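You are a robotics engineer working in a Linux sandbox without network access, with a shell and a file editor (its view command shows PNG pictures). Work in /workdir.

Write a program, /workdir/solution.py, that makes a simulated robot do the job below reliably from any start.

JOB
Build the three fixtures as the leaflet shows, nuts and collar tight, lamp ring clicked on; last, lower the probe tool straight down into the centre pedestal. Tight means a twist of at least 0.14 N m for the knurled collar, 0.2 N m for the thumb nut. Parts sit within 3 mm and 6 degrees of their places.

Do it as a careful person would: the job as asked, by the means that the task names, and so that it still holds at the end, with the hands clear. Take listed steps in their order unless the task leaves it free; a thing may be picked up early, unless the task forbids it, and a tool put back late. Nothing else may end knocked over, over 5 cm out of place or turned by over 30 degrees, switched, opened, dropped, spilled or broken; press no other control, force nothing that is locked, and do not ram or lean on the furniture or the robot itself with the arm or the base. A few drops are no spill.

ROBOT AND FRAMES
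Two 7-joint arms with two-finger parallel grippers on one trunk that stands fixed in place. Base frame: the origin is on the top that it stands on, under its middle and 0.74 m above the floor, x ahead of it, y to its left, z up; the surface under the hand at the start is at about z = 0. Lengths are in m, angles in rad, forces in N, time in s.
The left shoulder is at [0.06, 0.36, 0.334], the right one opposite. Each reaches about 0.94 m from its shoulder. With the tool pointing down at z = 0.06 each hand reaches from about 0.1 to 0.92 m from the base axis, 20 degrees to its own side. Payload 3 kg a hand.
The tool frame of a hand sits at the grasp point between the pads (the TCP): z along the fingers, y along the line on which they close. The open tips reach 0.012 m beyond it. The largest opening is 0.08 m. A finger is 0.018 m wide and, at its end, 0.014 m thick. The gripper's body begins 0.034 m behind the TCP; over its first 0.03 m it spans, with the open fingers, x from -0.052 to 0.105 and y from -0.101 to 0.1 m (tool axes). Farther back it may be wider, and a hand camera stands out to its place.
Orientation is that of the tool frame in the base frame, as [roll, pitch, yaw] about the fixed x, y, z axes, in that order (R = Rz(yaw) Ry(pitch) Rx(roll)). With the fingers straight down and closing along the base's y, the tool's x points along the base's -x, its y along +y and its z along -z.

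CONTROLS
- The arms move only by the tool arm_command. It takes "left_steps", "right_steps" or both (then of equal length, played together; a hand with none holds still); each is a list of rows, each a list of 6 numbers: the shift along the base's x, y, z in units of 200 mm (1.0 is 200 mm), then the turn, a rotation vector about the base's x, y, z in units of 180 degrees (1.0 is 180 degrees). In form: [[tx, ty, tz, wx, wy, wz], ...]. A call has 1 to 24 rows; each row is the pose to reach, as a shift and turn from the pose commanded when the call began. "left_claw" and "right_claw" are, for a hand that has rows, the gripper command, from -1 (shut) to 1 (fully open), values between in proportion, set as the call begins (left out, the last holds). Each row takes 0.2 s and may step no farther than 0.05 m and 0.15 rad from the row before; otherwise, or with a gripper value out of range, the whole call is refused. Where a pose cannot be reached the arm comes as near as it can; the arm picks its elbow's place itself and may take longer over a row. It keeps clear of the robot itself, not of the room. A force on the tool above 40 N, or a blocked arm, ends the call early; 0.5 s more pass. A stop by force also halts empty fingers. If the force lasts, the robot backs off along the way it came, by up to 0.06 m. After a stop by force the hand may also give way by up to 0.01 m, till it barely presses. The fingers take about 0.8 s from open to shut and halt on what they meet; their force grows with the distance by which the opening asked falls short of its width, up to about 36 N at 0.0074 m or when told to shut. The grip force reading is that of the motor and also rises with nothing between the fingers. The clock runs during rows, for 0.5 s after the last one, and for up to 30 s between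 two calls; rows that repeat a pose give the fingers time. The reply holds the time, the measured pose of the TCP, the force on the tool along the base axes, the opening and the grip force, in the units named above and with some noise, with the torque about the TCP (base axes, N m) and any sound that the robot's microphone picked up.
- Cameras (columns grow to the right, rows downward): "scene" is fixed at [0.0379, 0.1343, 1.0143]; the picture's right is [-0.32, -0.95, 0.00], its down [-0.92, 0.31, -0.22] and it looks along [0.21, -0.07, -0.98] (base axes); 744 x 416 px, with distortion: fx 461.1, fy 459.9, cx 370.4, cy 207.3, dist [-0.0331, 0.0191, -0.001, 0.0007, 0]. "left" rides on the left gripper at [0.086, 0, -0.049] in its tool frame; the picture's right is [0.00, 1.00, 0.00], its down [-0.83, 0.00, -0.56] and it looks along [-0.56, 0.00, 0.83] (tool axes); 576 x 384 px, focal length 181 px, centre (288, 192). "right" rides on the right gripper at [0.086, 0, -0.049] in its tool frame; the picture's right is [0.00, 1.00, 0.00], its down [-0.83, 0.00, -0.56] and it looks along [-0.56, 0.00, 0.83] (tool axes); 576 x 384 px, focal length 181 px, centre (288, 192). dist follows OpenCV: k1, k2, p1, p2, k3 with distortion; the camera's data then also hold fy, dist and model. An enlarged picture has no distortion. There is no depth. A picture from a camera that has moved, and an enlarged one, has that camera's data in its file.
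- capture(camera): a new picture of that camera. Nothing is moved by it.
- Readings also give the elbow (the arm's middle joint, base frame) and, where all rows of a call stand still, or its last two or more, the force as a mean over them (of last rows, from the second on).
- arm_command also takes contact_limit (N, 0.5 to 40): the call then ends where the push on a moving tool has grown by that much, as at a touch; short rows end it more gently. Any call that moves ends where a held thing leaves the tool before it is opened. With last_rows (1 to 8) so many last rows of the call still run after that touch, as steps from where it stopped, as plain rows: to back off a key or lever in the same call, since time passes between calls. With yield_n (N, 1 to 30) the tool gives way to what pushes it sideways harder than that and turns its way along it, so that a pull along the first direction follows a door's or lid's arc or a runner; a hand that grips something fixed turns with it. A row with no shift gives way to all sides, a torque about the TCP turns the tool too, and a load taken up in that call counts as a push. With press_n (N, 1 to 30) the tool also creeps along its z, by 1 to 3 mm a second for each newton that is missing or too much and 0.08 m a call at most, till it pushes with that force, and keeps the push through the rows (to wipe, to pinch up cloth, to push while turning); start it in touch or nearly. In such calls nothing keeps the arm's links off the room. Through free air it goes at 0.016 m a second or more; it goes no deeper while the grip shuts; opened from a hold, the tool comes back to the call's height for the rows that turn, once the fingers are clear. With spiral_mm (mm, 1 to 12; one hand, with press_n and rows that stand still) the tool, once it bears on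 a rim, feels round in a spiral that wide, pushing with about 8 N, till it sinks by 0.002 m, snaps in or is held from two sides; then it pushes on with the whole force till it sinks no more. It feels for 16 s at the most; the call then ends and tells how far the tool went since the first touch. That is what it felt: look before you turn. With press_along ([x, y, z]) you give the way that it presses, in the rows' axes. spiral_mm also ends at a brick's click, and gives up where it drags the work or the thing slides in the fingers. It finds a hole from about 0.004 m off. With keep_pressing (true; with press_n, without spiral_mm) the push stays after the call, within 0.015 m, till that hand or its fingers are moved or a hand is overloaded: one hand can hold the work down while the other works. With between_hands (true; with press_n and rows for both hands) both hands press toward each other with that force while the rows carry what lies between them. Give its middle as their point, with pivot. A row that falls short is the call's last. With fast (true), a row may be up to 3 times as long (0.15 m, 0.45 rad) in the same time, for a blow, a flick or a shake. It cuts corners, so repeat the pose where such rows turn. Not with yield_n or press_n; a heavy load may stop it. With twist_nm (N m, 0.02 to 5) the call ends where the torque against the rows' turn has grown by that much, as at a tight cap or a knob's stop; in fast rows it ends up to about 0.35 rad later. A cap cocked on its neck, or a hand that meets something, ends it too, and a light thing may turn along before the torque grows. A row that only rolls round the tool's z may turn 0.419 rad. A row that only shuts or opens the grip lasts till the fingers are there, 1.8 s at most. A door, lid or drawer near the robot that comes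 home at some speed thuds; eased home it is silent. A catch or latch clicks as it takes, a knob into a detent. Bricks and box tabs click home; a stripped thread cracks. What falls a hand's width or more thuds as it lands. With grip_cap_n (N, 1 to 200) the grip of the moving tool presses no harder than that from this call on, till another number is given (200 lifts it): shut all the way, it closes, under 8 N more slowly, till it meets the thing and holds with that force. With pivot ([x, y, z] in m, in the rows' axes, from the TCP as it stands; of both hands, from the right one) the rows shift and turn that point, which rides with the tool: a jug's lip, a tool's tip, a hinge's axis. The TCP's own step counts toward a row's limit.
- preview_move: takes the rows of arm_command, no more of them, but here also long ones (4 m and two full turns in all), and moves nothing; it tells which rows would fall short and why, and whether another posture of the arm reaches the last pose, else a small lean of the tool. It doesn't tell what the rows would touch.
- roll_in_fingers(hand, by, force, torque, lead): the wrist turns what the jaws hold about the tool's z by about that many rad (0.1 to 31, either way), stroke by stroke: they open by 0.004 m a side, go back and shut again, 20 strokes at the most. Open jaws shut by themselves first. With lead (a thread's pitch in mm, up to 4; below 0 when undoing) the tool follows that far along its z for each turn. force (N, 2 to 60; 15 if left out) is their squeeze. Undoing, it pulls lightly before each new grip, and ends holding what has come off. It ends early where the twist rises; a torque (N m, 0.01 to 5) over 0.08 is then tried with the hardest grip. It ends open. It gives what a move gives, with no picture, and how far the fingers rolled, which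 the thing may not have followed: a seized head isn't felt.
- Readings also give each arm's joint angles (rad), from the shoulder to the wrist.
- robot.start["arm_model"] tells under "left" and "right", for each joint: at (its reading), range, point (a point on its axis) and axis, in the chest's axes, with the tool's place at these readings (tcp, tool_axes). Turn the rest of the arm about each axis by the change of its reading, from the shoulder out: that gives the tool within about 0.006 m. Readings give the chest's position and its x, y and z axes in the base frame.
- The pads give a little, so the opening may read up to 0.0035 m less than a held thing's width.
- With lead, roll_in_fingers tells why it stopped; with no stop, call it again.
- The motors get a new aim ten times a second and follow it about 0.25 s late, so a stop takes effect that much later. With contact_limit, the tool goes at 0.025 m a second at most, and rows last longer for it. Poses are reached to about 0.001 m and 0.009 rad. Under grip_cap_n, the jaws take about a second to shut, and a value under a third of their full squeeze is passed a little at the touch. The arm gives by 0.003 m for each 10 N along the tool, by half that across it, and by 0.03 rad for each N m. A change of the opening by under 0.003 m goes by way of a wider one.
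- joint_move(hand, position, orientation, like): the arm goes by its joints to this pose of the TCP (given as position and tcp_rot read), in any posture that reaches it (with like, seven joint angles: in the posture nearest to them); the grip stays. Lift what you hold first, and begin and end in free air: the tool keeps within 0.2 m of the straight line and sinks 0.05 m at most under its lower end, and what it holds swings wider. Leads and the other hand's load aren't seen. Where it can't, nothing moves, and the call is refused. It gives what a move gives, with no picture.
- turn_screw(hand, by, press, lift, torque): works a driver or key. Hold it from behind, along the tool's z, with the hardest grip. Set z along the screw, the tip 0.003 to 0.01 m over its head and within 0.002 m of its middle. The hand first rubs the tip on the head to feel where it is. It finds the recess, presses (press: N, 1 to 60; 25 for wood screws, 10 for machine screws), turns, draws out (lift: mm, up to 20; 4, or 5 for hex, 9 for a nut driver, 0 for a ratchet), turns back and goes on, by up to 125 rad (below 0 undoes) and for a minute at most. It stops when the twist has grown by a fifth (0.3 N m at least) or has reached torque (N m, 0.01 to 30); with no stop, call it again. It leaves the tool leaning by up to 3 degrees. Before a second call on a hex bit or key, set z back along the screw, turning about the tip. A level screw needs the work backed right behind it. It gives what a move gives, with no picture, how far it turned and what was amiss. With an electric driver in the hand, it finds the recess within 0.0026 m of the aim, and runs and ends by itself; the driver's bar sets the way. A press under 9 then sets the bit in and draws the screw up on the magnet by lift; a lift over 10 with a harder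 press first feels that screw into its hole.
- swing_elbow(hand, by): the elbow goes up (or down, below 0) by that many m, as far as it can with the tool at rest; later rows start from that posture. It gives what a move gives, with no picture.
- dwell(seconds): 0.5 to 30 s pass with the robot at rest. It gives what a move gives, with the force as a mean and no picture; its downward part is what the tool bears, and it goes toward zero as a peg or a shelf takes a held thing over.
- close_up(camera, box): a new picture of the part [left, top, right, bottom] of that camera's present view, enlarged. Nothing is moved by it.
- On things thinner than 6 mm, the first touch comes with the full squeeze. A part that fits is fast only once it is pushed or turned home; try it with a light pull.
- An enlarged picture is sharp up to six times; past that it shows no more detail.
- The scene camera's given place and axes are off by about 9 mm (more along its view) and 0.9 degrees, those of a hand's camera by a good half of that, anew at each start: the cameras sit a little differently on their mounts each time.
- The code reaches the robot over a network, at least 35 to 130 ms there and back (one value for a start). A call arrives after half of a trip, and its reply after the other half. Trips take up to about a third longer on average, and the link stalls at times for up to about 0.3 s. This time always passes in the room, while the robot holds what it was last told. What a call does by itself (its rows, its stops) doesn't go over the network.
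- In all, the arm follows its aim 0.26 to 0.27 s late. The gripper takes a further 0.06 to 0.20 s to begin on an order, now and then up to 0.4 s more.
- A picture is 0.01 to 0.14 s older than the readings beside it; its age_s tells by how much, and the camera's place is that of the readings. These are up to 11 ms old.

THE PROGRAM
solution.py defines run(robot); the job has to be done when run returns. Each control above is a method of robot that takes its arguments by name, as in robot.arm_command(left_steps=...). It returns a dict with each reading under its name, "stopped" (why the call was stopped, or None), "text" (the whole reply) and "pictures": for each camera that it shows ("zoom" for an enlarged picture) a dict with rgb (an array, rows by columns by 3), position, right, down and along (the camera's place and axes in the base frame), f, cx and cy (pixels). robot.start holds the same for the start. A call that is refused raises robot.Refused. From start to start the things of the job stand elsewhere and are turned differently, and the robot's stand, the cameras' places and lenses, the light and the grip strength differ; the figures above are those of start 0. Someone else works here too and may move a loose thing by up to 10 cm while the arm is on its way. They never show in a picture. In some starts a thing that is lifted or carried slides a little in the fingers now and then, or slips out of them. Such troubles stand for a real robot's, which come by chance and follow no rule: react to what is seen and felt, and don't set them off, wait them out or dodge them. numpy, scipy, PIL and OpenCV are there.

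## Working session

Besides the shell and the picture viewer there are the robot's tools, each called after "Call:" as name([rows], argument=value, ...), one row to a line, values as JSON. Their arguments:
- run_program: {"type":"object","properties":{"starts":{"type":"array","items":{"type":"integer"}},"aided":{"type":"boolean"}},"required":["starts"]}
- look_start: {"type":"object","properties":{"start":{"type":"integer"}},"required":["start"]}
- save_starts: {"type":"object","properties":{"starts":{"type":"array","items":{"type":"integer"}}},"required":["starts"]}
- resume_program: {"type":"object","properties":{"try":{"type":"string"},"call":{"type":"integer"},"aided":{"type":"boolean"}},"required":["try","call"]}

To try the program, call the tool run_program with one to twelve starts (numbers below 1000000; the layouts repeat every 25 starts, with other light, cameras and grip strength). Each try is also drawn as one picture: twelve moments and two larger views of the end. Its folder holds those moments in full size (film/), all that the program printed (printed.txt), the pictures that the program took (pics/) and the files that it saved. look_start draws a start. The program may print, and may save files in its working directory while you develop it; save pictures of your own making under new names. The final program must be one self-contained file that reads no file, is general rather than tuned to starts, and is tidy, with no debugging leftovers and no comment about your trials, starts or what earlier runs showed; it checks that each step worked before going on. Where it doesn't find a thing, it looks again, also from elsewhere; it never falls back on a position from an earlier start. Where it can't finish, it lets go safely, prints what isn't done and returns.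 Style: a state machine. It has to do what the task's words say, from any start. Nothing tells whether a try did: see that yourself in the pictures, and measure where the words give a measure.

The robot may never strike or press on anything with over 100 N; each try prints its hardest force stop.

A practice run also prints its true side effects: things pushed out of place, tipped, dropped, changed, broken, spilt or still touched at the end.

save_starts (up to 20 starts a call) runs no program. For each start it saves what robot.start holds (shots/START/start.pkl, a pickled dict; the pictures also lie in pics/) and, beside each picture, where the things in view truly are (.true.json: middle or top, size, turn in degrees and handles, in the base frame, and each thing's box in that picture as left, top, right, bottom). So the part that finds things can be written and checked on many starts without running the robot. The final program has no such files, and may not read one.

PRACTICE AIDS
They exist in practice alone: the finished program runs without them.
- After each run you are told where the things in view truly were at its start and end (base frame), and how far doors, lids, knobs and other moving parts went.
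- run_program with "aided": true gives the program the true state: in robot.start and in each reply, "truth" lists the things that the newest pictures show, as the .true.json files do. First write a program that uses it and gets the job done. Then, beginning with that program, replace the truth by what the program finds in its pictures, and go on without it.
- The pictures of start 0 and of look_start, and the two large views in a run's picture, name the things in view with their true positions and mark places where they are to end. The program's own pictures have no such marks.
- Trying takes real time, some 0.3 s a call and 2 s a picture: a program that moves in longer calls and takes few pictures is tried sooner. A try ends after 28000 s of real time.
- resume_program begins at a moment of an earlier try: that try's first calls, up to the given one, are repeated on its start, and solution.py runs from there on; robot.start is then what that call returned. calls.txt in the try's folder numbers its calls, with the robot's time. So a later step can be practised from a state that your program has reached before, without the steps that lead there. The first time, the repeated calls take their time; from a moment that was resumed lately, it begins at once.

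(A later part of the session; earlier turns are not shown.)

```bash
cd /workdir && cat src/e_arm.py
```

```text
# ---------------------------------------------------------------- the arms

# The hand frame is the tool frame turned over: z runs up the fingers, the camera sits at -x.
FLIP = np.diag([-1.0, 1.0, -1.0])
CAMERA = Pose([-0.086, 0, 0.049], turn([0, -np.arcsin(0.5617), 0]) @ np.array([[0, 1, 0], [1, 0, 0], [0, 0, -1.0]]))
FOCAL, PICTURE = 181.1, np.array([576, 384])
FULL_OPENING = 80 * MM
TIP = 12 * MM
GENTLE = 0.09
NO_WAY = "there is no way there"


@lru_cache(maxsize=64)
def gripper(opening):
    """The hand as prisms in the hand frame, the two fingertips last."""
    half = opening / MM / 2
    shape = [box(32, 101, 12, 34, 100, kind="bulk"), box(12, 20, 2, 39, 75, u=41, kind="bulk"),
             box(10, 13, 2, 42, 72, u=-86, kind="bulk"), box(38, 13, 2, 54, 75, u=-70, kind="bulk"),
             rod(55, 100, 250, kind="bulk")]
    for half_u, half_v, low, high in ((10.5, 13, 18, 34), (10.5, 10, 5, 18), (9, 7, -12, 5)):
        shape += [box(half_u, half_v, 1, low, high, v=side * (half + half_v), kind="bulk") for side in (-1, 1)]
    return shape


def hand_pose(p, yaw, lean=0.0):
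    """lean > 0 points the fingers toward the camera's side."""
    return Pose(p, turn(UP * yaw) @ turn([0, lean, 0]))


Shot = namedtuple("Shot", "picture pose opening")


class Link:
    """The robot with its newest readings and the sounds that it has heard."""

    def __init__(self, robot):
        self.robot, self.readings, self.heard = robot, robot.start, ""

    def call(self, control, **arguments):
        reply = getattr(self.robot, control)(**arguments)
        if "left_position" in reply:
            self.readings = reply
        self.heard += "".join(line for line in reply["text"].splitlines() if line.startswith("heard"))
        return reply


class Chain:
    """The seven joints of an arm."""

    def __init__(self, model, chest):
        self.at, self.axes = np.array(model["at"]), unit(np.array(model["axis"]))
        self.points = np.add(model["point"], chest)
        self.low, self.high = np.transpose(model["range"]) + [[0.02], [-0.02]]
        self.hand = Pose(np.add(model["tcp"], chest), Rotation.from_matrix(np.transpose(model["tool_axes"])).as_matrix() @ FLIP)

    def forward(self, joints):
        """The hand's pose, and how it changes with each joint."""
        link, axes, points = Pose(), [], []
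        for R, axis, point in zip(turn(self.axes * (joints - self.at)[:, None]), self.axes, self.points):
            axes.append(link.R @ axis)
            points.append(link.to_world(point))
            link = link * Pose(point - R @ point, R)
        hand = link * self.hand
        return hand, np.hstack([np.cross(axes, hand.p - points) / 0.3, axes]).T

    def solve(self, pose, joints):
        """The joint angles near these that reach the pose, or None."""
        for _ in range(25):
            hand, slope = self.forward(joints)
            miss = np.r_[(pose.p - hand.p) / 0.3, turn_of(pose.R @ hand.R.T)]
            if np.linalg.norm(miss) < 0.004:
                return joints
            for _ in range(2):
                change = slope.T @ np.linalg.solve(slope @ slope.T + 3e-4 * np.eye(6), miss)
                slope = slope * ~((joints <= self.low) & (change < 0) | (joints >= self.high) & (change > 0))
            joints = np.clip(joints + change * min(1, 0.3 / np.abs(change).max()), self.low, self.high)
        return None

    def follow(self, joints, poses):
        """The joint angles after going through the poses, or None."""
        for pose in poses:
            if joints is not None:
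                joints = self.solve(pose, joints)
        return joints


class Arm:
    """One arm with its gripper and camera. Its poses are hand frames; aim is the one last commanded."""

    def __init__(self, link, hand):
        self.link, self.hand = link, hand
        self.side = 1 if hand == "left" else -1
        start = link.robot.start
        self.chain = Chain(start["arm_model"][hand], start["chest position"])
        self.shoulder = self.chain.points[0]
        self.base, self.other_base = self.shoulder * [1, 1, 0], self.shoulder * [1, -1, 0]
        self.mount, self.aim = CAMERA, self.pose
        self.shots = [Shot(start["pictures"][hand], self.pose, self.opening)]
        self.match_readings()

    def reading(self, name):
        return self.link.readings[f"{self.hand}_{name}"]

    @property
    def pose(self):
        R = Rotation.from_euler("xyz", self.reading("tcp_rot")).as_matrix()
        return Pose(self.reading("position"), R @ FLIP)

    @property
    def opening(self):
        return self.reading("opening")

    @property
    def joints(self):
        return np.array(self.reading("joint angles"))

    def bearing(self, point):
        return np.arctan2(point[1] - self.base[1], point[0] - self.base[0])

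    def roll(self, pose):
        """The hand's yaw as seen from the arm's base, on the branch that the last joint can reach."""
        middle = -45 * DEG * self.side
        return wrap(pose.yaw - self.bearing(pose.p) - middle) + middle

    def between(self, a, b, stride):
        """Poses from a to b along an arc round the arm's base, no more than the stride (shift, turn) apart."""
        ends = np.array([np.r_[np.linalg.norm((pose.p - self.base)[:2]), self.bearing(pose.p), pose.p[2], self.roll(pose),
                               turn_of(turn(-UP * pose.yaw) @ pose.R)] for pose in (a, b)])
        change = ends[1] - ends[0]
        if abs(wrap(change[3])) < 25 * DEG:
            change[3] = wrap(change[3])
        length = np.linalg.norm(change[:3] * [1, ends[:, 0].max(), 1])
        angle = np.hypot(change[1] + change[3], np.linalg.norm(change[4:])) + 0.3 * np.linalg.norm(change[4:])
        n = max(int(np.ceil(max(length / stride[0], angle / stride[1]))), 1)
        rows = ends[0] + np.arange(1, n + 1)[:, None] / n * change
        return [Pose(self.base + [r * np.cos(bearing), r * np.sin(bearing), z], turn(UP * (bearing + roll)) @ turn(swing))
                for r, bearing, z, roll, *swing in rows]

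    def trace(self, path, stride=(0.03, 0.3)):
        poses = list(path[:1])
        for pose in path[1:]:
            poses += self.between(poses[-1], pose, stride)
        return poses

    def posture(self, path):
        """Joint angles at the start and the end of the path, with the elbow upright, or None."""
        seed = np.array([-self.side * self.bearing(path[0].p), 0, 0, 2.4, 0, 0.7, self.side * self.roll(path[0])])
        first = self.chain.solve(path[0], seed)
        last = self.chain.follow(first, self.trace(path))
        if last is None or max(first[3], last[3]) > self.chain.high[3] - 0.015 or abs(last[2]) > 0.9:
            return None
        return first, last

    def steps(self, start, poses):
        rows = [np.r_[(pose.p - start.p) / 0.2, turn_of(pose.R @ start.R.T) / np.pi] for pose in poses]
        return {f"{self.hand}_steps": np.round(rows, 6).tolist()}

    def move(self, *path, opening=None, speed=0.22, rest=0, **options):
        """Goes through the poses of the path and rests there for so many rows. Returns why it was stopped, or None."""
        poses = self.trace((self.aim,) + path, (speed * 0.2, 0.14))
        poses += poses[-1:] * rest
        if opening is not None:
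            options[f"{self.hand}_claw"] = float(np.clip(2 * opening / FULL_OPENING - 1, -1, 1))
        for k in range(0, len(poses) - 1, 24):
            reply = self.link.call("arm_command", **self.steps(poses[k], poses[k + 1:k + 25]), **options)
            stopped = reply["stopped"] or (NO_WAY if "out of reach" in reply["text"] else None)
            if stopped:
                break
        self.aim, way = poses[-1], poses[-1].p - poses[0].p
        if stopped and "contact_limit" in options:
            self.aim = self.aim.shifted(way * ((self.pose.p - self.aim.p) @ way) / (way @ way))
        if "press_n" in options or np.linalg.norm(self.aim.p - self.pose.p) > 5 * MM:
            self.aim = self.pose
        return stopped

    def swing(self, goal, joints):
        """Goes to the goal by turning the joints evenly to these angles. Returns why it was stopped, or None."""
        legs = int(np.abs(joints - self.joints)[:6].max() / 1.1) + 1
        for number, like in enumerate(np.linspace(self.joints, joints, legs + 1)[1:], 1):
            pose = goal if number == legs else self.chain.forward(like)[0]
            try:
                stopped = self.link.call("joint_move", hand=self.hand, position=pose.p.tolist(), like=like.tolist(),
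                                         orientation=Rotation.from_matrix(pose.R @ FLIP).as_euler("xyz").tolist())["stopped"]
            except self.link.robot.Refused:
                return NO_WAY
            self.aim = self.pose if stopped else pose
            if stopped:
                return stopped
        return None

    def glide(self, goal, joints):
        """Takes the hand along the same way as swing, but gently. Returns why it was stopped, or None."""
        way = [self.chain.forward(angles)[0] for angles in np.linspace(self.joints, joints, 80)]
        poses = [self.aim]
        for pose, following in zip(way, way[1:]):
            if len(self.between(poses[-1], following, (GENTLE * 0.2, 0.14))) > 1:
                poses.append(pose)
        return self.move(*poses[1:], goal, speed=GENTLE)

    def settle(self, pose, above=UP):
        """Comes down to the pose in shrinking steps and works off what is missing, as finely as the arm steps."""
        gap = np.linalg.norm(pose.p - self.aim.p)
        self.move(*[pose.shifted(above * back * MM) for back in (20, 9, 4, 1.5, 0) if back * MM < max(gap - MM, 5 * MM)])
        raised = pose.shifted(above * 2 * MM)
        for share in (0.3, 0.6, 0.6):
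            miss, swing = self.pose.p - pose.p, turn_of(self.pose.R @ pose.R.T)
            if np.abs(miss).max() < 0.75 * MM and np.abs(swing).max() < 0.5 * DEG:
                break
            self.aim = Pose(pose.p + share * miss, turn(share * swing) @ pose.R)
            self.move(raised, pose, raised, pose)

    def touch(self, pose, force):
        """Creeps toward the pose until it meets that force. Returns why it was stopped, or None."""
        return self.move(pose, speed=0.0125, contact_limit=force)

    def set_opening(self, opening):
        return self.move(self.aim, opening=opening)

    def slack(self, pose):
        """A quick measure of how far the pose is from the limits of the elbow and the last joint."""
        flange, axis = pose.to_world(UP * 0.207), pose.R[:, 2]
        inward = self.shoulder + UP * 0.1 - flange
        span = np.linalg.norm(flange + 0.088 * unit(inward - axis * (inward @ axis)) - self.shoulder)
        return min(span - 0.221, (0.705 - span) / 2, (155 * DEG - abs(self.roll(pose) + 45 * DEG * self.side)) / 10)

    def can_follow(self, *path):
        poses = self.trace((self.aim,) + path)
        return "every row is in reach" in self.link.call("preview_move", **self.steps(poses[0], poses[1:25]))["text"]

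    def eye_at(self, point, yaw, lean=0.0):
        """The hand pose that puts the camera at the point."""
        pose = hand_pose((0, 0, 0), yaw, lean)
        return pose.shifted(point - (pose * CAMERA).p)

    def match_readings(self):
        """Finds by how much the places given with the pictures differ from the arm's readings."""
        given = [given_camera(shot.picture) for shot in self.shots]
        misses = [camera.p - (shot.pose * CAMERA).p for camera, shot in zip(given, self.shots)]
        rows = [np.c_[np.eye(3), camera.R[:, 2]] for camera in given] + [[0, 0, 0.1, 0]]
        x = np.linalg.lstsq(np.vstack(rows), np.r_[np.concatenate(misses), 0], rcond=None)[0]
        self.bias, self.given_mount = x[:3], CAMERA * Pose(UP * x[3])

    def view(self, shot):
        hand = given_camera(shot.picture).shifted(-self.bias) * self.given_mount.inv()
        return View(shot.picture, hand, self.mount, [(hand, gripper(shot.opening))])

    def shoot(self, window=None):
        """A picture, or an enlarged window (left, top, right, bottom) of it."""
        if window is None:
            picture = self.link.call("capture", camera=self.hand)["pictures"][self.hand]
        else:
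            picture = self.link.call("close_up", camera=self.hand, box=[int(x) for x in window])["pictures"]["zoom"]
        return Shot(picture, self.pose, self.opening)

    def look(self, points, margin=4):
        """The sharpest picture that shows all the points."""
        q = (self.pose * self.mount).to_local(np.atleast_2d(points))
        pixels = np.clip(PICTURE / 2 + FOCAL * q[:, :2] / np.maximum(q[:, 2:], 0.01), 0, PICTURE)
        low, high = pixels.min(0) - margin, pixels.max(0) + margin
        size = np.ceil(np.clip(((high - low) / PICTURE).max(), 1 / 6, 1) * 192) * PICTURE / 192
        corner = np.clip(np.round((low + high - size) / 2), 0, PICTURE - size)
        return self.shoot(np.r_[corner, corner + size])
```

```bash
cd /workdir && cat src/f_plan.py
```

```text
# ---------------------------------------------------------------- the steps of the leaflet

CLEARANCE = 8 * MM


class Grip(namedtuple("Grip", "pose width")):
    """The hand's pose in a part's frame, and the width that the jaws meet there."""

    def fits(self, opening):
        return -4.5 * MM < opening - self.width < 1.5 * MM


def closing_ways(widths):
    """The hand's yaws at which the jaws fit round a part of these widths, each with the width that they meet."""
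    ways = [(way * DEG, widths[way // 90 % len(widths)] * MM) for way in range(0, 360, 15 if len(widths) == 1 else 90)]
    return [(way, width) for way, width in ways if width + CLEARANCE < FULL_OPENING]


def tip_drop(lean):
    """How far the lowest edge of a leaning finger is below the TCP."""
    cos, sin = np.cos(lean), abs(np.sin(lean))
    return max(TIP * cos + 6 * MM * sin, 9 * MM * (cos + sin))


# Where the jaws can meet a part (its own frame): the point between them, the line on which they close,
# the width there, and how far to the side of that point the pads may be.
Pinch = namedtuple("Pinch", "point across width aside")


class Step:
    """How one part goes onto its host. Places and widths are in mm.

    seat: where the part's foot ends, and entry: the height at which it first meets anything (host's frame).
    tips: where the fingertips hold the part (its own frame); they may also be a way along u.
    widths: how wide it is there, across v and across u; a round part has one.
    waist: the height at which the other hand holds it to pass it over, and its widths there if they differ.
    thread: how far a screwed part is screwed down, and twist: the torque that it is to hold.
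    click: the push that snaps a part on.
    """

    def __init__(self, part, host, seat, entry, tips, widths, waist, along=0, thread=0, twist=0.0, click=0.0):
        self.part, self.host, self.thread, self.twist, self.click = part, host, thread * MM, twist, click
        self.seat, self.depth = Pose(np.array(seat) * MM), (entry - seat[2]) * MM
        self.tips = [np.add(tips, (u, 0, 0)) * MM for u in sorted({0, -along, along})]
        self.ways = closing_ways(widths)
        self.waist = [Pinch(np.array([u, 0, waist[0]]) * MM, turn(UP * way)[:, 1], width, 0)
                      for u in {-along, along} for way, width in closing_ways(waist[1:] or widths)]
        self.neck = [Pinch(tips + UP * 7 * MM, turn(UP * way)[:, 1], width, 0) for tips in self.tips for way, width in self.ways]
        self.ends = [Pinch(part.middle, UP * way, part.height, aside * MM) for way in (1, -1) for aside in (0, -5, 5)
                     if part.size < 15 * MM]

    def grips(self, lean=0.0):
        """Hand poses in the part's frame that hold it from its top."""
        return [Grip(hand_pose(tips + UP * tip_drop(lean), way, lean), width) for tips in self.tips for way, width in self.ways]

    def grips_from_above(self, pose, pinches, lean):
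        """Hand poses in the part's frame that make these pinches on it as it lies at this pose."""
        floor, grips = self.part.lowest(pose) + 1.2 * MM, []
        for pinch in pinches:
            across, point = pose.R @ pinch.across, pose.to_world(pinch.point)
            if abs(across[2]) < (0.4 if self.part.period or abs(pose.R[2, 2]) > 0.5 or pinch.across[2] else 0.14):
                along = unit(np.cross(across, UP))
                depth = min(7 * MM, point[2] - floor - abs(across[2]) * (pinch.width / 2 + 18 * MM))
                hand = hand_pose((pinch.aside, 0, tip_drop(lean) - depth), 0, lean)
                if depth > 0:
                    grips.append(Grip(pose.inv() * Pose(point, np.c_[along, across, np.cross(along, across)]) * hand, pinch.width))
        return grips


STEPS = [
    Step(ROTARY, BASE_PLATE, (-118.2, 0, 12), 37, (0, 0, 2.5), (52, 92), (6,), along=28),
    Step(PEDESTAL, BASE_PLATE, (0, 11, 12), 22, (0, -11, 18), (27.2, 27.2), (2.5, 79.8, 60.8)),
    Step(NEST, BASE_PLATE, (122, 0, 11.7), 38, (0, 0, 2.5), (51.8, 103.6), (6,), along=34),
    Step(NUTS[0], BASE_PLATE, (-86.2, 0, 24), 37, (0, 0, 8), (24.4,), (12,), thread=6, twist=0.2),
    Step(NUTS[1], BASE_PLATE, (158.7, 0, 24.4), 38, (0, 0, 10.5), (24.4,), (12,), thread=6, twist=0.2),
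    Step(CHROME, ROTARY, (-14, 0, 4.2), 12, (0, 0, 20), (19.8,), (6,)),
    Step(STEEL, ROTARY, (-14, 0, 12), 40, (0, 0, 1.2), (37.8, 43.6), (2.5,)),
    Step(CORE, CHROME, (0, 0, 13), 36, (0, 0, 24.5), (17.6,), (6, 13.6)),
    Step(BLUE_RING, CHROME, (0, 0, 12.9), 44, (0, 0, 2.2), (29.8,), (4.5,)),
    Step(CONTACT, PEDESTAL, (0, -11, 10), 39.7, (0, 0, 31), (10.6,), (10,)),
    Step(CELL, PEDESTAL, (0, 25.3, 6.3), 15, (0, 0, 15.5), (14.1,), (0,)),
    Step(BARREL, PEDESTAL, (0, -11, 19.7), 50.5, (0, 0, 44), (17,), (22,)),
    Step(COLLAR, BARREL, (0, 0, 14.3), 62, (0, 0, 6), (27.2,), (6.5,), thread=4, twist=0.14),
    Step(LAMP_RING, BARREL, (0, 0, 55), 62, (0, 0, 2.2), (22.6,), (5,), thread=2, click=20),
    Step(HOUSING, NEST, (-16, 0, 8.6), 12.6, (0, 0, 5.5), (39.8, 61.6), (7,)),
    Step(KEY, CORE, (0, 0, 10.4), 30.8, (0, 0, 47), (21.4, 99), (24, 16.7, 16.7)),
    Step(STYLUS, HOUSING, (16, 5, 1.8), 14.4, (0, 0, 55), (20.7, 99), (33.5, 14.2, 14.2)),
    Step(PROBE, LAMP_RING, (0, 0, -24.6), 10, (0, 0, 52), (19.8, 99), (31.5, 12.7, 12.7)),
]


# ---------------------------------------------------------------- planning

HOVER = Pose(UP * 45 * MM)
STAND_OFF = Pose(UP * 70 * MM)
MAST = [box(85, 35, 10, 0, 80), rod(35, 80, 400, u=-20)]
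# Where the hands can meet, the lowest places first, and how far their wrists then lean away from the robot.
MEETINGS = [tuple(Pose((x, y, z), turn([0, pitch * DEG, 0])) for z in heights
                  for x, y, pitch in ((0.42, -0.04, 0), (0.4, 0, -20), (0.23, 0, 30), (0.35, 0, 10)))
            for heights in ((0.07, 0.1, 0.13), (0.16, 0.19), (0.24, 0.33))]
Purpose = Enum("Purpose", "SEAT FETCH PASS DRAG")
Plan = namedtuple("Plan", "arm grip goal purpose sequel", defaults=[None])
LEANS = np.array([-25, -15, 0, 15, 25, 35, 40, 45, 50, 55]) * DEG
Route = namedtuple("Route", "up down joints_over joints_at_end")


def room(hand, opening, points):
    """The gap between the hand and the nearest of the points, or the table; 20 mm at the most."""
    shape, up, most = gripper(opening), hand.R[2], 0.02
    u, v, half_u, half_v, corner, middle, half_height = np.transpose([prism.measures for prism in shape])
    lows = hand.p[2] + up @ [u, v, middle] - np.abs(up) @ [half_u + corner, half_v + corner, half_height]
    local = hand.to_local(points[points[:, 2] > lows.min() - 0.2 * MM])
    x, y, z = np.abs(local[:, 0]), np.abs(local[:, 1]), local[:, 2]
    at_fingers = (x < 0.011 + most) & (y < opening / 2 + 0.026 + most) & (z > -TIP - most)
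    at_body = (x < 0.125) & (y < 0.125) & (z > 0.034 - most)
    return min(distance(shape, local[at_fingers | at_body]).min(initial=most), lows[:-2].min())


def part_room(kind, pose, points):
    """The gap between a part and the nearest of the points; 30 mm at the most."""
    return distance(kind.shape, pose.to_local(nearby(points, pose.to_world(kind.middle), kind.reach + 0.03))).min(initial=0.03)


def same_hold(kind, a, b):
    """Whether two grips differ only by a turn after which the part looks the same."""
    return np.allclose(a.pose.p, b.pose.p) and (not kind.period or abs(wrap(a.pose.yaw - b.pose.yaw, kind.period)) < DEG)


def hands_fit(giver, taker):
    """Whether one hand can close on a part that the other holds, and the other then let go."""
    for moving, still in ((taker, giver), (giver, taker)):
        points = still.pose.to_world(skin(gripper(still.width - MM)))
        for back, opening in ((0, 0), (0, CLEARANCE), (0.01, CLEARANCE), (0.025, CLEARANCE)):
            if distance(gripper(moving.width + opening), (moving.pose * Pose(UP * back)).to_local(points)).min() < 0.2 * MM:
                return False
    return True


def easiest(rated):
    return [entry[1] for entry in sorted(rated, key=lambda entry: entry[0])]


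class Scene:
    """Where the things were last seen, and the ways between them."""

    def __init__(self, arms):
        self.arms, self.things = arms, {}
        self.columns = skin([rod(100, 0, 160, *arm.base[:2] / MM) for arm in arms] + MAST, 8 * MM)

    def __getitem__(self, kind):
        return self.things[kind].pose

    def __setitem__(self, kind, pose):
        self.things[kind] = Thing(kind, pose)

    def others(self, *kinds):
        return [thing for kind, thing in self.things.items() if kind not in kinds]

    def obstacles(self, *kinds, near=None):
        """Points on the arms' bases and on all things but these."""
        points = np.vstack([self.columns] + [thing.points for thing in self.others(*kinds)])
        return points if near is None else nearby(points, near, 0.21)

    def blockers(self, kind, point):
        """The things that may hide a part of this one."""
        return [(thing.pose, thing.kind.shape) for thing in self.others(kind, LEAFLET)
                if np.linalg.norm(thing.pose.p - point) < thing.kind.size + kind.reach + 0.06]

    def over_plate(self, point):
        return distance(BASE_PLATE.shape[:1], self[BASE_PLATE].to_local(point * [1, 1, 0] + UP * 6 * MM)) < 0

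    def let_down(self, kind, pose):
        """Where a thing at this pose comes to lie, on the table or on the base plate."""
        middle = pose.to_world(kind.middle)
        return kind.at_rest(pose).shifted(np.r_[middle[:2], BASE_PLATE.face * self.over_plate(middle)])

    def seat(self, step):
        return Pose.level((self[step.host] * step.seat).p, self[BASE_PLATE].yaw)

    def clearance(self, opening, load=None):
        """A test of whether a hand pose is well clear of all things. load: a kind and its pose in the hand."""
        points = self.obstacles(*load[:1] if load else ())

        def clear(hand):
            close = nearby(points, hand.to_world(UP * 0.1), 0.24)
            if load and min(part_room(load[0], hand * load[1], close), load[0].lowest(hand * load[1])) < 12 * MM:
                return False
            return room(hand.shifted(-UP * 0.012), opening, close) > 3 * MM

        return clear

    def route(self, arm, start, joints, path, opening, load=None):
        """The lowest clear way from the start to the path: up, across by the joints, then down."""
        clear, points = self.clearance(opening, load), self.obstacles(*load[:1] if load else ())

        def ascent(pose, height):
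            """Back along the fingers first, then straight up."""
            backed = pose * Pose(UP * min(max(height - pose.p[2], 0) / max(pose.R[2, 2], 0.5), 0.05))
            return [backed, backed.shifted(UP * max(height - backed.p[2], 0))]

        for height in np.arange(min(start.p[2], path[0].p[2]), 0.4, 0.012):
            up, down = ascent(start, height), ascent(path[0], height)[::-1] + path[:1]
            if min(room(pose, opening, nearby(points, pose.p, 0.3)) for pose in (down[0], down[2])) < 0:
                return None
            if not (clear(up[1]) and clear(down[0])):
                continue
            first, arrival = arm.chain.follow(joints, arm.trace([start] + up)), arm.posture(down + path[1:])
            if first is not None and arrival:
                count = int(np.abs(arrival[0] - first) @ [40, 40, 30, 30, 15, 15, 7]) + 2
                way = np.linspace(first, arrival[0], count)[1:-1]
                if all(clear(arm.chain.forward(angles)[0]) for k in (2, 0, 3, 1) for angles in way[k::4]):
                    return Route(up, down, *arrival)
        return None

    @staticmethod
    def effort(arm, pose, grip, points):
        """How awkward it is for the arm to take this grip on a part at this pose."""
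        hand = pose * grip.pose
        slack = min(arm.slack(hand), arm.slack(hand * HOVER))
        if slack < 0 or hand.tilt > 60 * DEG:
            return np.inf
        gap = np.inf
        for back in (0, 0.015, 0.04):
            gap = min(gap, room(hand * Pose(UP * back), grip.width + CLEARANCE, points))
            if gap < 2 * MM:
                return np.inf
        apart = np.linalg.norm((hand.to_world(UP * 0.27) - arm.other_base)[:2])
        return ((max(14 * MM - gap, 0) / (4 * MM)) ** 2 + (max(30 * MM - slack, 0) / (12 * MM)) ** 2 + (max(0.28 - apart, 0) / 0.03) ** 2
                + (arm.roll(hand) / 1.5) ** 2 + (np.linalg.norm(hand.p - arm.base) / 0.4) ** 2 + abs(grip.pose.p[0]) / 0.012)

    def viewpoints(self, kind):
        """Arms and hand poses from which to look closely at a thing, the easiest first."""
        spot = Pose(self[kind].to_world(kind.middle))
        points = self.obstacles(near=spot.p)
        views = [(arm, Grip(hand_pose((0, 0, 0), way * DEG, lean * DEG) * Pose(UP * (0.06 + kind.reach / 2)), 0.04))
                 for arm in self.arms for way in range(0, 360, 30) for lean in (0, 20, 40)]
        rated = [(self.effort(arm, spot, grip, points), (arm, spot * grip.pose)) for arm, grip in views]
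        return easiest(entry for entry in rated if entry[0] < np.inf)


class Planner:
    """The ways to get a step's part from where it lies toward its seat."""

    def __init__(self, scene, step):
        self.scene, self.step, self.kind = scene, step, step.part
        self.pose, self.seat = scene[step.part], scene.seat(step)
        self.places = {arm: self.rated(arm, self.seat, step.grips()) for arm in scene.arms}
        self.meetings = {}

    def plans(self):
        yield from self.assemblies(self.pose)
        rest, picks = self.kind.at_rest(self.pose), easiest(self.picks(self.pose))
        stands = list(islice(self.free_spots(Pose()), 30)) if picks and self.kind not in TOOLS else []
        yield from self.fetches([(arm, grip) for arm, grip in picks if grip.pose.tilt < 60 * DEG], stands)
        if picks and rest.tilt > DEG:
            yield from self.passes(stands)
            yield from self.fetches(picks, list(islice(self.free_spots(rest), 20)))
        yield from self.drags()

    def rated(self, arm, pose, grips):
        """Those of the grips that the arm can take on the part at this pose, each with its effort."""
        points = self.scene.obstacles(self.kind, near=pose.p)
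        rated = [(self.scene.effort(arm, pose, grip, points), grip) for grip in grips]
        return [(effort, grip) for effort, grip in rated if effort < np.inf]

    def picks(self, pose, passable=False):
        """Rated pairs of an arm and a grip, upright or leaning, that take the part at this pose."""
        step, kind = self.step, self.kind
        for lean in LEANS:
            if passable:
                grips = [grip for grip in step.grips_from_above(pose, step.waist, lean) if grip.pose.tilt > 85 * DEG]
            else:
                grips = step.grips_from_above(pose, step.waist + step.neck + step.ends, lean) if pose.tilt > 5 * DEG else []
                grips += step.grips(lean)
            for arm in self.scene.arms:
                for effort, grip in self.rated(arm, pose, grips):
                    if room(grip.pose.shifted(UP), grip.width + CLEARANCE, kind.skin + UP) > MM:
                        yield effort + ((pose * grip.pose).tilt / (20 * DEG)) ** 2, (arm, grip)

    def seating(self, arm, grip, yaw):
        """The effort and the plan by which the arm seats the part that it holds, its hand turning from this yaw; or None."""
        ends = [(effort + 0.2 * abs(wrap((self.seat * end.pose).yaw - yaw)), end.pose)
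                for effort, end in self.places[arm] if same_hold(self.kind, end, grip)]
        effort, end = min(ends, key=lambda rated: rated[0], default=(0, None))
        return end and (effort, Plan(arm, grip, self.seat * end * grip.pose.inv(), Purpose.SEAT))

    def assemblies(self, pose):
        """Ways to take the part from this pose straight to its seat, the easiest first."""
        plans = []
        for arm in self.scene.arms:
            for effort, grip in self.rated(arm, pose, self.step.grips()) if self.places[arm] else ():
                seating = self.seating(arm, grip, (pose * grip.pose).yaw)
                plans += [(effort + seating[0], seating[1])] if seating else []
        return easiest(plans)

    def free_spots(self, rest):
        """Places on the table from which the part, lying in this way, can go on; the nearest first."""
        scene, kind, upright = self.scene, self.kind, rest.tilt < DEG
        spots = step_grid((0.15, 0.025), (0.475, 0.025), 0) + [0.29, 0, 0]
        spots = spots[cKDTree(scene.obstacles(kind)[:, :2]).query(spots[:, :2])[0] > min(kind.reach, 0.03) + 0.022]
        yaws = np.array([0, 2, -2, 4, 1, -1, 3, -3]) * np.pi / 4
        if upright:
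            yaws = scene[BASE_PLATE].yaw + yaws[:4 if kind.period else 1]
        for spot in spots[np.argsort(np.linalg.norm(spots - self.pose.p, axis=1))]:
            for goal in (Pose.level(spot, yaw) * rest for yaw in yaws):
                if (min(np.linalg.norm(spot - arm.base) for arm in scene.arms) > 0.335
                        and part_room(kind, goal, scene.obstacles(kind, near=spot)) > 18 * MM
                        and (self.assemblies(goal) if upright else any(
                            effort < 14 and any(self.hand_overs(arm, grip, MEETINGS)) for effort, (arm, grip) in self.picks(goal, True)))):
                    yield goal

    def set_down(self, arm, grip, spots):
        """A plan to put the held part on the first of the spots that suits the grip, or None."""
        for spot in spots:
            turns = [0.0]
            if not self.kind.period and spot.tilt < DEG:
                turns = self.pose.yaw - spot.yaw + arm.bearing(spot.p) - arm.bearing(self.pose.p) + np.array([0, 1, -1, 2]) * np.pi / 2
            for goal in (spot * Pose.level((0, 0, 0), yaw) for yaw in turns):
                if any(effort < 14 for effort, _ in self.rated(arm, goal, [grip])):
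                    return Plan(arm, grip, goal, Purpose.FETCH)
        return None

    def fetches(self, picks, spots):
        """Ways to lift an awkward part to a free spot."""
        return filter(None, (self.set_down(arm, grip, spots) for arm, grip in picks))

    def meeting(self, holds, places):
        """The part's pose at the first of the places where both arms reach their grips, or None. holds: (arm, grip) twice."""
        (giver, given), (taker, taken) = holds
        half = np.arccos(np.clip(given.pose.R[:, 2] @ taken.pose.R[:, 2], -1, 1)) / 2
        slant, wanted = turn([-taker.side * half, 0, 0]), turn([-giver.side * half, 0, 0])[:, 2]
        stances = [Pose((0, 0, 0), slant @ turn(UP * roll * DEG)) * taken.pose.inv() for roll in range(0, 360, 30)]
        stances = easiest((-wanted @ (pose * given.pose).R[:, 2], pose) for pose in stances if wanted @ (pose * given.pose).R[:, 2] > 0.9)
        clear = {arm: self.scene.clearance(grip.width + CLEARANCE, (self.kind, grip.pose.inv())) for arm, grip in holds}
        for pose in (place * stance for place in places for stance in stances):
            paths = {arm: [pose * grip.pose * STAND_OFF, pose * grip.pose] for arm, grip in holds}
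            hands = [(arm, hand) for arm, path in paths.items() for hand in path[::-1]]
            if (all(arm.slack(hand) > 0 for arm, hand in hands) and all(clear[arm](hand) for arm, hand in hands)
                    and all(arm.posture(path) for arm, path in paths.items())):
                return pose
        return None

    def hand_overs(self, giver, given, levels):
        """The other arm's grips on the top of the part that this arm holds, each with the part's pose as they meet."""
        taker = self.scene.arms[giver is self.scene.arms[0]]
        for level, taken in product(levels, self.step.grips()):
            if self.kind.period or not 0.14 < abs(taken.pose.R[:, 1] @ given.pose.R[:, 1]) < 0.99:
                relation = given.pose.inv() * taken.pose
                key = giver, level, taken.width, *np.round(np.r_[relation.p / (2 * MM), relation.R.flat / np.array(0.1)])
                if key not in self.meetings:
                    pose = hands_fit(given, taken) and self.meeting(((giver, given), (taker, taken)), level)
                    self.meetings[key] = pose and pose * given.pose
                if self.meetings[key] and (self.kind not in TOOLS or self.seating(taker, taken, 0)):
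                    yield taker, taken, self.meetings[key] * given.pose.inv()

    def passes(self, stands):
        """Ways to pick up a toppled part and pass it to the other hand, which takes it by its top; the lowest first."""
        for level, (giver, given) in product(MEETINGS, easiest(self.picks(self.pose, passable=True))):
            for taker, taken, meeting in self.hand_overs(giver, given, [level]):
                seating = self.kind is not CORE and self.seating(taker, taken, (meeting * taken.pose).yaw)
                sequel = seating[1] if seating else self.set_down(taker, taken, stands)
                if sequel:
                    yield Plan(giver, given, meeting, Purpose.PASS, sequel)

    def presses(self):
        """Arms and poses of the shut hand with the edge of its fingertips on the part, the easiest first."""
        kind, thing, rated = self.kind, self.scene.things[self.kind], []
        middle, points = thing.pose.to_world(kind.middle), self.scene.obstacles(kind, near=thing.pose.p)
        column = UP * np.arange(kind.reach, -kind.reach, -0.5 * MM)[:, None]
        for offset in step_grid((0.018, 0.006), (0.018, 0.006), 0):
            depth = distance(kind.shape, thing.pose.to_local(middle + offset + column))
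            if depth.min() > -2 * MM:
                continue
            spot = middle + offset + column[np.argmax(depth < 0)]
            for arm in self.scene.arms:
                for yaw, lean in product(arm.bearing(spot) + np.arange(-180, 180, 30) * DEG, LEANS[LEANS != 0]):
                    hand = hand_pose(spot, yaw, lean) * Pose((-7.5 * MM * np.sign(lean), 0, 11 * MM))
                    rated.append((np.linalg.norm(offset) + spot[2] + 0.004 * (abs(arm.roll(hand)) + abs(lean))
                                  + 0.05 * np.linalg.norm(spot - arm.base), (arm, hand)))
        return ((arm, hand) for arm, hand in easiest(rated) if arm.slack(hand) > 0 and room(hand.shifted(UP * 3 * MM), 0, thing.points) > 0
                and room(hand.shifted(-UP * 3 * MM), 0, points) > 2 * MM)

    def drags(self):
        """Ways to slide a part that cannot be gripped to a place where it can."""
        scene, pose, kind = self.scene, self.pose, self.kind
        presses, points = list(islice(self.presses(), 80)), scene.obstacles(kind, near=pose.p)
        others = np.vstack([thing.points for thing in scene.others(kind)])
        tree = cKDTree(others[others[:, 2] > kind.lowest(pose) + 4 * MM])

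        def crowding(offset):
            return np.count_nonzero(tree.query(scene.things[kind].points + offset, distance_upper_bound=6 * MM)[0] < np.inf)

        for length in np.arange(0.04, 0.17, 0.02) if presses else ():
            for way in sorted(range(-180, 180, 20), key=abs):
                shift = turn(UP * (presses[0][0].bearing(pose.p) + way * DEG))[:, 0] * length
                lane, goal = np.linspace(0, 1, 9)[1:, None] * shift, pose.shifted(shift)
                if crowding(shift) or max(map(crowding, lane)) > crowding(0):
                    continue
                if any(effort < 14 for effort, _ in self.picks(scene.let_down(kind, goal))):
                    for arm, hand in presses:
                        if all(arm.slack(hand.shifted(offset)) > 0 and room(hand.shifted(offset - UP * 3 * MM), 0, points) > 2 * MM
                               for offset in lane):
                            yield Plan(arm, Grip(pose.inv() * hand, -CLEARANCE), goal, Purpose.DRAG)
                            break
```

```bash
cd /workdir && sed -n 1,270p src/g_job.py
```

```text
# ---------------------------------------------------------------- the job

State = Enum("State", "SURVEY CALIBRATE MAP NEXT_STEP SEARCH INSPECT PLAN APPROACH DRAG GRASP CARRY TAKE RECOVER "
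                      "ALIGN INSERT SCREW CLICK RELEASE CHECK GIVE_UP RETIRE DONE")

# Camera places (x, y to the arm's own side, z) and leans from which an arm overlooks its half of the table.
LOOKOUTS = (((0.31, 0.27, 0.36), 20 * DEG), ((0.42, 0.37, 0.38), 30 * DEG), ((0.33, 0.12, 0.36), 20 * DEG))
TILES = [(left, top, left + 192, top + 128) for left in (96, 288) for top in (0, 128)]
# The order in which things are looked for, and the side of the table that is tried first.
INVENTORY = ((PARTS_RACK, 0), (TOOL_RACK, 1), (NUTS[0], 0), (NUTS[1], 1), (BLUE_RING, 0), (LAMP_RING, 0), (HOUSING, 1),
             (PEDESTAL, 1), (NEST, 1), (ROTARY, 0), (STEEL, 0), (STAND, 0), (CELL, 0), (COLLAR, 0))
# Half the side of a patch of table that is searched at once, and the middles of the patches that cover the table.
PATCH = 0.13
PATCHES = [np.array([x, y, 0]) for x in (0.13, 0.38, 0.62) for y in (-0.48, -0.24, 0, 0.24, 0.48)]
# The share of its edges that confirms a part in one close view, and in two.
SURE, LIKELY = 0.76, 0.57
# How far the key turns in the core's slot before it takes the core along.
SLOT_PLAY = 6 * DEG
# How many setbacks, and how many plans in all, one step may take.
SETBACKS, ROUNDS = 12, 30


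class Job:
    """The state machine. Each state is the method of its name and returns the next state."""

    def __init__(self, robot):
        self.link = Link(robot)
        self.arms = [Arm(self.link, hand) for hand in HANDS]
        self.scene = Scene(self.arms)
        self.lookouts, self.tiles, self.overviews = iter(LOOKOUTS), {}, {}
        self.done, self.failures, self.rounds, self.fastened, self.problem = 0, 0, 0, False, ""
        self.chosen, self.held, self.unreachable, self.inspected, self.skew = None, None, [], False, 0.0
        self.patches, self.hints, self.leads = [], [], []

    def run(self, state=State.SURVEY):
        while state is not State.DONE:
            state = self.enter(state)

    def enter(self, state):
        return getattr(self, state.name.lower())()

    @property
    def step(self):
        return STEPS[self.done]

    @property
    def part(self):
        return self.step.part

    @property
    def arm(self):
        return self.chosen.arm

    def retry(self, problem, state):
        """Notes a setback and goes on in that state, unless there have been too many."""
        print(f"{self.part.name}: {problem}")
        self.failures, self.problem = self.failures + 1, problem
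        return state if self.failures < SETBACKS else State.GIVE_UP

    def seek(self, centre=None):
        """Takes the part off the map and starts a search: round the centre with either arm, then all over the table."""
        known = self.scene.things.pop(self.part, None)
        self.hints, self.leads = [self.scene.seat(self.step)] + ([known.pose] if known else []), []
        centre = (self.hints[-1].p if centre is None else centre) * [1, 1, 0]
        patches = sorted(PATCHES, key=lambda patch: np.linalg.norm(patch - centre))
        self.patches = [(centre, 0), (centre, 1)] + [(patch, rank) for rank in (0, 1) for patch in patches]
        return State.SEARCH

    # ------------------------------------------------------------ moving and looking

    def travel(self, arm, *path, opening=None, rest=2):
        """Goes up, across and down to the first pose, ready for the others. Returns why it was stopped, or None."""
        load = (self.part, self.held) if self.held and arm is self.arm else None
        for cross in (arm.glide, arm.swing) if load else (arm.swing, arm.glide):
            route = self.scene.route(arm, arm.aim, arm.joints, list(path), max(arm.opening, opening or 0), load)
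            if route is None:
                break
            stopped = np.linalg.norm(route.up[-1].p - arm.aim.p) > 2 * MM and arm.move(*route.up, speed=0.12)
            stopped = stopped or cross(route.down[0], route.joints_over)
            if not stopped and (len(path) == 1 or arm.can_follow(*route.down[1:], *path[1:])):
                return arm.move(*route.down[1:], opening=opening, rest=rest)
            if stopped and stopped != NO_WAY:
                return stopped
        return NO_WAY

    def park(self, arm):
        rest = hand_pose((0.36, 0.64 * arm.side, 0.28), 20 * DEG * arm.side)
        if np.linalg.norm(arm.pose.p - rest.p) > 0.01:
            self.travel(arm, rest, rest=0)

    def make_way(self, arm):
        self.park(self.arms[arm is self.arms[0]])

    def overlook(self, arm, place, lean):
        """Pictures of the arm's half of the table from one of the lookouts."""
        arm.move(arm.pose.shifted(UP * max(0.33 - arm.pose.p[2], 0)), arm.eye_at(np.multiply(place, (1, arm.side, 1)), 0, lean), rest=3)
        self.tiles[arm] = [arm.shoot(window) for window in TILES]

    def scan(self, arm, spot):
        """Views of the patch of table round the spot."""
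        self.make_way(arm)
        way, corners = spot - arm.base, np.array([(-1, -1, 0), (-1, 1, 0), (1, -1, 0), (1, 1, 0)]) * (PATCH + self.part.size) / 2
        far = np.linalg.norm(way)
        for radius in np.arange(np.clip(far, 0.22, max(far - 0.12, 0.36)), 0.2, -0.06):
            pose = arm.eye_at(arm.base + unit(way) * radius + UP * 0.3, arm.bearing(spot), 25 * DEG)
            if self.scene.clearance(FULL_OPENING + 0.04)(pose) and not self.travel(arm, pose, opening=FULL_OPENING, rest=3):
                return [arm.view(arm.look(spot + middle + corners)) for middle in corners]
        return []

    def spot(self, kind, arm, zone=None):
        """Looks for a thing in the arm's newest overview and enters it in the scene."""
        zone = np.array([(0.08, 0), (0.53, 0.52 * arm.side)]) if zone is None else zone
        finder = find_rack if kind in (PARTS_RACK, TOOL_RACK, STAND) else find_loose
        others = self.scene.others(kind, *{STAND: [STEEL], STEEL: [STAND]}.get(kind, ()))
        fit = finder(kind, [arm.view(shot) for shot in self.tiles[arm]], zone, others)
        if fit:
            self.scene[kind] = fit.pose
            for part, u, z in SLOTS.get(kind, ()):
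                self.scene[part] = fit.pose * Pose((u * MM, 0, z * MM))
        return bool(fit)

    def sight(self, arm, *things, margin=6 * MM):
        """A close view of these things (kind, pose)."""
        points = np.vstack([pose.to_world(kind.skin[::5]) for kind, pose in things])
        return arm.view(arm.look(np.vstack([points + offset for offset in step_grid((margin, margin), (margin, margin), 0)])))

    def refine(self, kind, guess, views, shift, also=()):
        """The pose of a resting thing that may be so far from the guess."""
        views = [view.behind(self.scene.blockers(kind, guess.p) + list(also)) for view in views]
        swing = min(shift / kind.reach, 6 * DEG) if kind.period or guess.tilt > 30 * DEG else 0
        steps = step_grid((shift, 0.75 * MM), (shift, 0.75 * MM), 0, 0, 0, swing and (swing, 1.5 * DEG))
        spread = [shift, shift, 0.15 * MM, 0.003, 0.003, swing]
        return search_shape(kind.shape, guess, views, steps, spread, pivot=guess.to_world(kind.middle), keep=2)

    def recognise(self, guesses, views, shift):
        """The best fit of the part near one of the guesses, of which the first is the likeliest."""
        fits = [self.refine(self.part, guess, views, shift) for guess in guesses]
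        return max(fits, key=lambda fit: fit.evidence + 0.02 * fit.count * (fit is fits[0]))

    def slanted(self, kind, guess, views):
        """The pose of a thing that may lie on or against another."""
        start = (Pose.level(guess.p, guess.yaw) if guess.tilt < 30 * DEG else guess).shifted(UP * 6 * MM)
        views = [view.behind(self.scene.blockers(kind, guess.p)) for view in views]
        steps = step_grid((7.5 * MM, 1.5 * MM), (7.5 * MM, 1.5 * MM), (6 * MM, 1.5 * MM), (24 * DEG, 8 * DEG), (24 * DEG, 8 * DEG), 0)
        return search_shape(kind.shape, start, views, steps, [3 * MM] * 3 + [0.15] * 3, pivot=start.to_world(kind.middle), keep=6)

    def in_hand(self, view):
        """The held part's fit."""
        guess, shape, frame = view.hand * self.held, self.part.shape, (view.hand.R, view.hand.p)
        spread = np.array([0.5 * MM, 0.25 * MM, 0.3 * MM, 0.004, 0.01, 0.004 * bool(self.part.period)])
        firm = fit_shape(shape, guess, [view], spread, 1.2 * MM, *frame)
        steps = step_grid((4 * MM, MM), 0, (8 * MM, MM), 0, (12 * DEG, 3 * DEG), 0)
        slid = search_shape(shape, guess, [view], steps, spread * [2, 1, 10, 1, 6, 1], *frame)
        return slid if slid.support > firm.support + 0.25 else firm

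    def in_both_views(self, guess, views):
        """The fit of a part that one hand holds up to the other."""
        hand = self.arm.pose
        steps = step_grid((6 * MM, 1.5 * MM), (1.5 * MM, 1.5 * MM), (6 * MM, 1.5 * MM), 0, (16 * DEG, 4 * DEG), 0)
        return search_shape(self.part.shape, guess, views, steps, [2 * MM, MM, 2 * MM, 0.02, 0.06, 0.02], hand.R, hand.p)

    def holding(self):
        return self.chosen.grip.fits(self.arm.opening)

    # ------------------------------------------------------------ getting to know the table

    def place_leaflet(self):
        self.scene[LEAFLET] = find_leaflet([arm.view(shot) for arm, shot in self.overviews.items()], self.scene[BASE_PLATE]).pose

    def survey(self):
        """Looks over the table from the next lookout, to find the base plate and the leaflet."""
        lookout = next(self.lookouts, None)
        if lookout is None:
            self.problem = "the base plate was not made out"
            return State.GIVE_UP
        for arm in self.arms:
            self.overlook(arm, *lookout)
            self.overviews[arm] = arm.shoot()
            arm.shots.append(self.overviews[arm])
        plate = find_plate([arm.view(shot) for arm, shot in self.overviews.items()])
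        if plate is None:
            return State.SURVEY
        self.scene[BASE_PLATE] = plate
        self.place_leaflet()
        return State.CALIBRATE

    def calibrate(self):
        plates = []
        for arm in self.arms:
            self.make_way(arm)
            plate, shots = self.scene[BASE_PLATE], []
            row = plate.R[:, 0] * np.sign(plate.R[1, 0]) * arm.side
            for along, roll in ((0.12, 50), (0, 50), (0, -50), (0, -150), (-0.12, -60)):
                point = plate.p + along * row + UP * 0.115
                pose = hand_pose(point, arm.bearing(point) + roll * DEG * arm.side)
                arm.move(*([] if shots else [pose.shifted(UP * 0.06)]), pose, rest=3)
                shots.append(arm.shoot((156, 62, 420, 238)))
            arm.shots += shots
            arm.match_readings()
            result = calibrate([arm.view(shot) for shot in shots], plate)
            arm.move(arm.pose.shifted(UP * 0.08))
            if result is None:
                return State.SURVEY
            arm.mount, self.scene[BASE_PLATE] = result
            plates.append(result[1])
        self.scene[BASE_PLATE] = Pose.level((plates[0].p + plates[1].p) / 2, plates[0].yaw + wrap(plates[1].yaw - plates[0].yaw) / 2)
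        return State.MAP

    def map(self):
        self.place_leaflet()
        for kind, side in INVENTORY:
            if not self.spot(kind, self.arms[side]) and kind is not STAND:
                self.spot(kind, self.arms[1 - side])
        return State.NEXT_STEP

    # ------------------------------------------------------------ fetching a part

    def next_step(self):
        if self.done == len(STEPS):
            return State.RETIRE
        self.failures, self.rounds, self.unreachable, self.inspected = 0, 0, [], False
        self.fastened = not self.step.thread
        if self.part not in self.scene.things:
            return self.seek()
        return State.INSPECT if self.part is STEEL else State.PLAN

    def search(self):
        """Follows up the next lead, or scans the next patch of table for new ones."""
        part = self.part
        if self.leads:
            self.scene[part] = self.leads.pop(0)
            return State.INSPECT
        if not self.patches:
            self.problem = "it was not found"
            return State.GIVE_UP
        spot, rank = self.patches.pop(0)
        views = self.scan(sorted(self.arms, key=lambda arm: np.linalg.norm(spot - arm.base))[rank], spot)
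        others = self.scene.others(*[STAND] * (part is STEEL))
        fits = [self.refine(part, hint, views, 3 * MM) for hint in self.hints if np.abs(hint.p - spot)[:2].max() < 1.3 * PATCH and views]
        for foot in (0, BASE_PLATE.face) if views else ():
            found = [find_loose(part, views, spot[:2] + [[-PATCH], [PATCH]], others, foot)] + find_toppled(part, views, others, foot)
            fits += [fit for fit in found if fit and (not foot or self.scene.over_plate(fit.pose.to_world(part.middle)))]
        for fit in sorted(fits, key=lambda fit: -fit.support):
            middle = fit.pose.to_world(part.middle)
            twins = [lead for lead in self.leads if np.linalg.norm(lead.to_world(part.middle) - middle) < part.reach]
            if fit.support > 0.55 and len(twins) < 2 and len(self.leads) < 4:
                self.leads.append(fit.pose)
        return State.SEARCH

    def inspect(self):
        """Measures the part from two sides, since it may lie at a slant or the other way round."""
        part, guess, views = self.part, self.scene[self.part], []
        middle = guess.to_world(part.middle)
        for arm, pose in self.scene.viewpoints(part):
            if len(views) == 2 or views and unit((pose * CAMERA).p - middle) @ unit(views[0].camera.p - middle) > np.cos(35 * DEG):
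                continue
            self.make_way(arm)
            if not self.travel(arm, pose, opening=0.04 + CLEARANCE):
                views.append(self.sight(arm, (part, guess), margin=15 * MM))
        fit = self.recognise(lookalikes(part, guess), views, 6 * MM)
        free = self.slanted(part, fit.pose, views)
        if free.support > fit.support + 0.08 and part.lowest(free.pose) > -1.5 * MM:
            fit = free
        if fit.support > LIKELY:
            self.scene[part], self.patches, self.inspected = fit.pose, [], True
            return State.PLAN
        if not self.patches:
            return self.retry("it is not where it was", self.seek())
        del self.scene.things[part]
        return State.SEARCH
```

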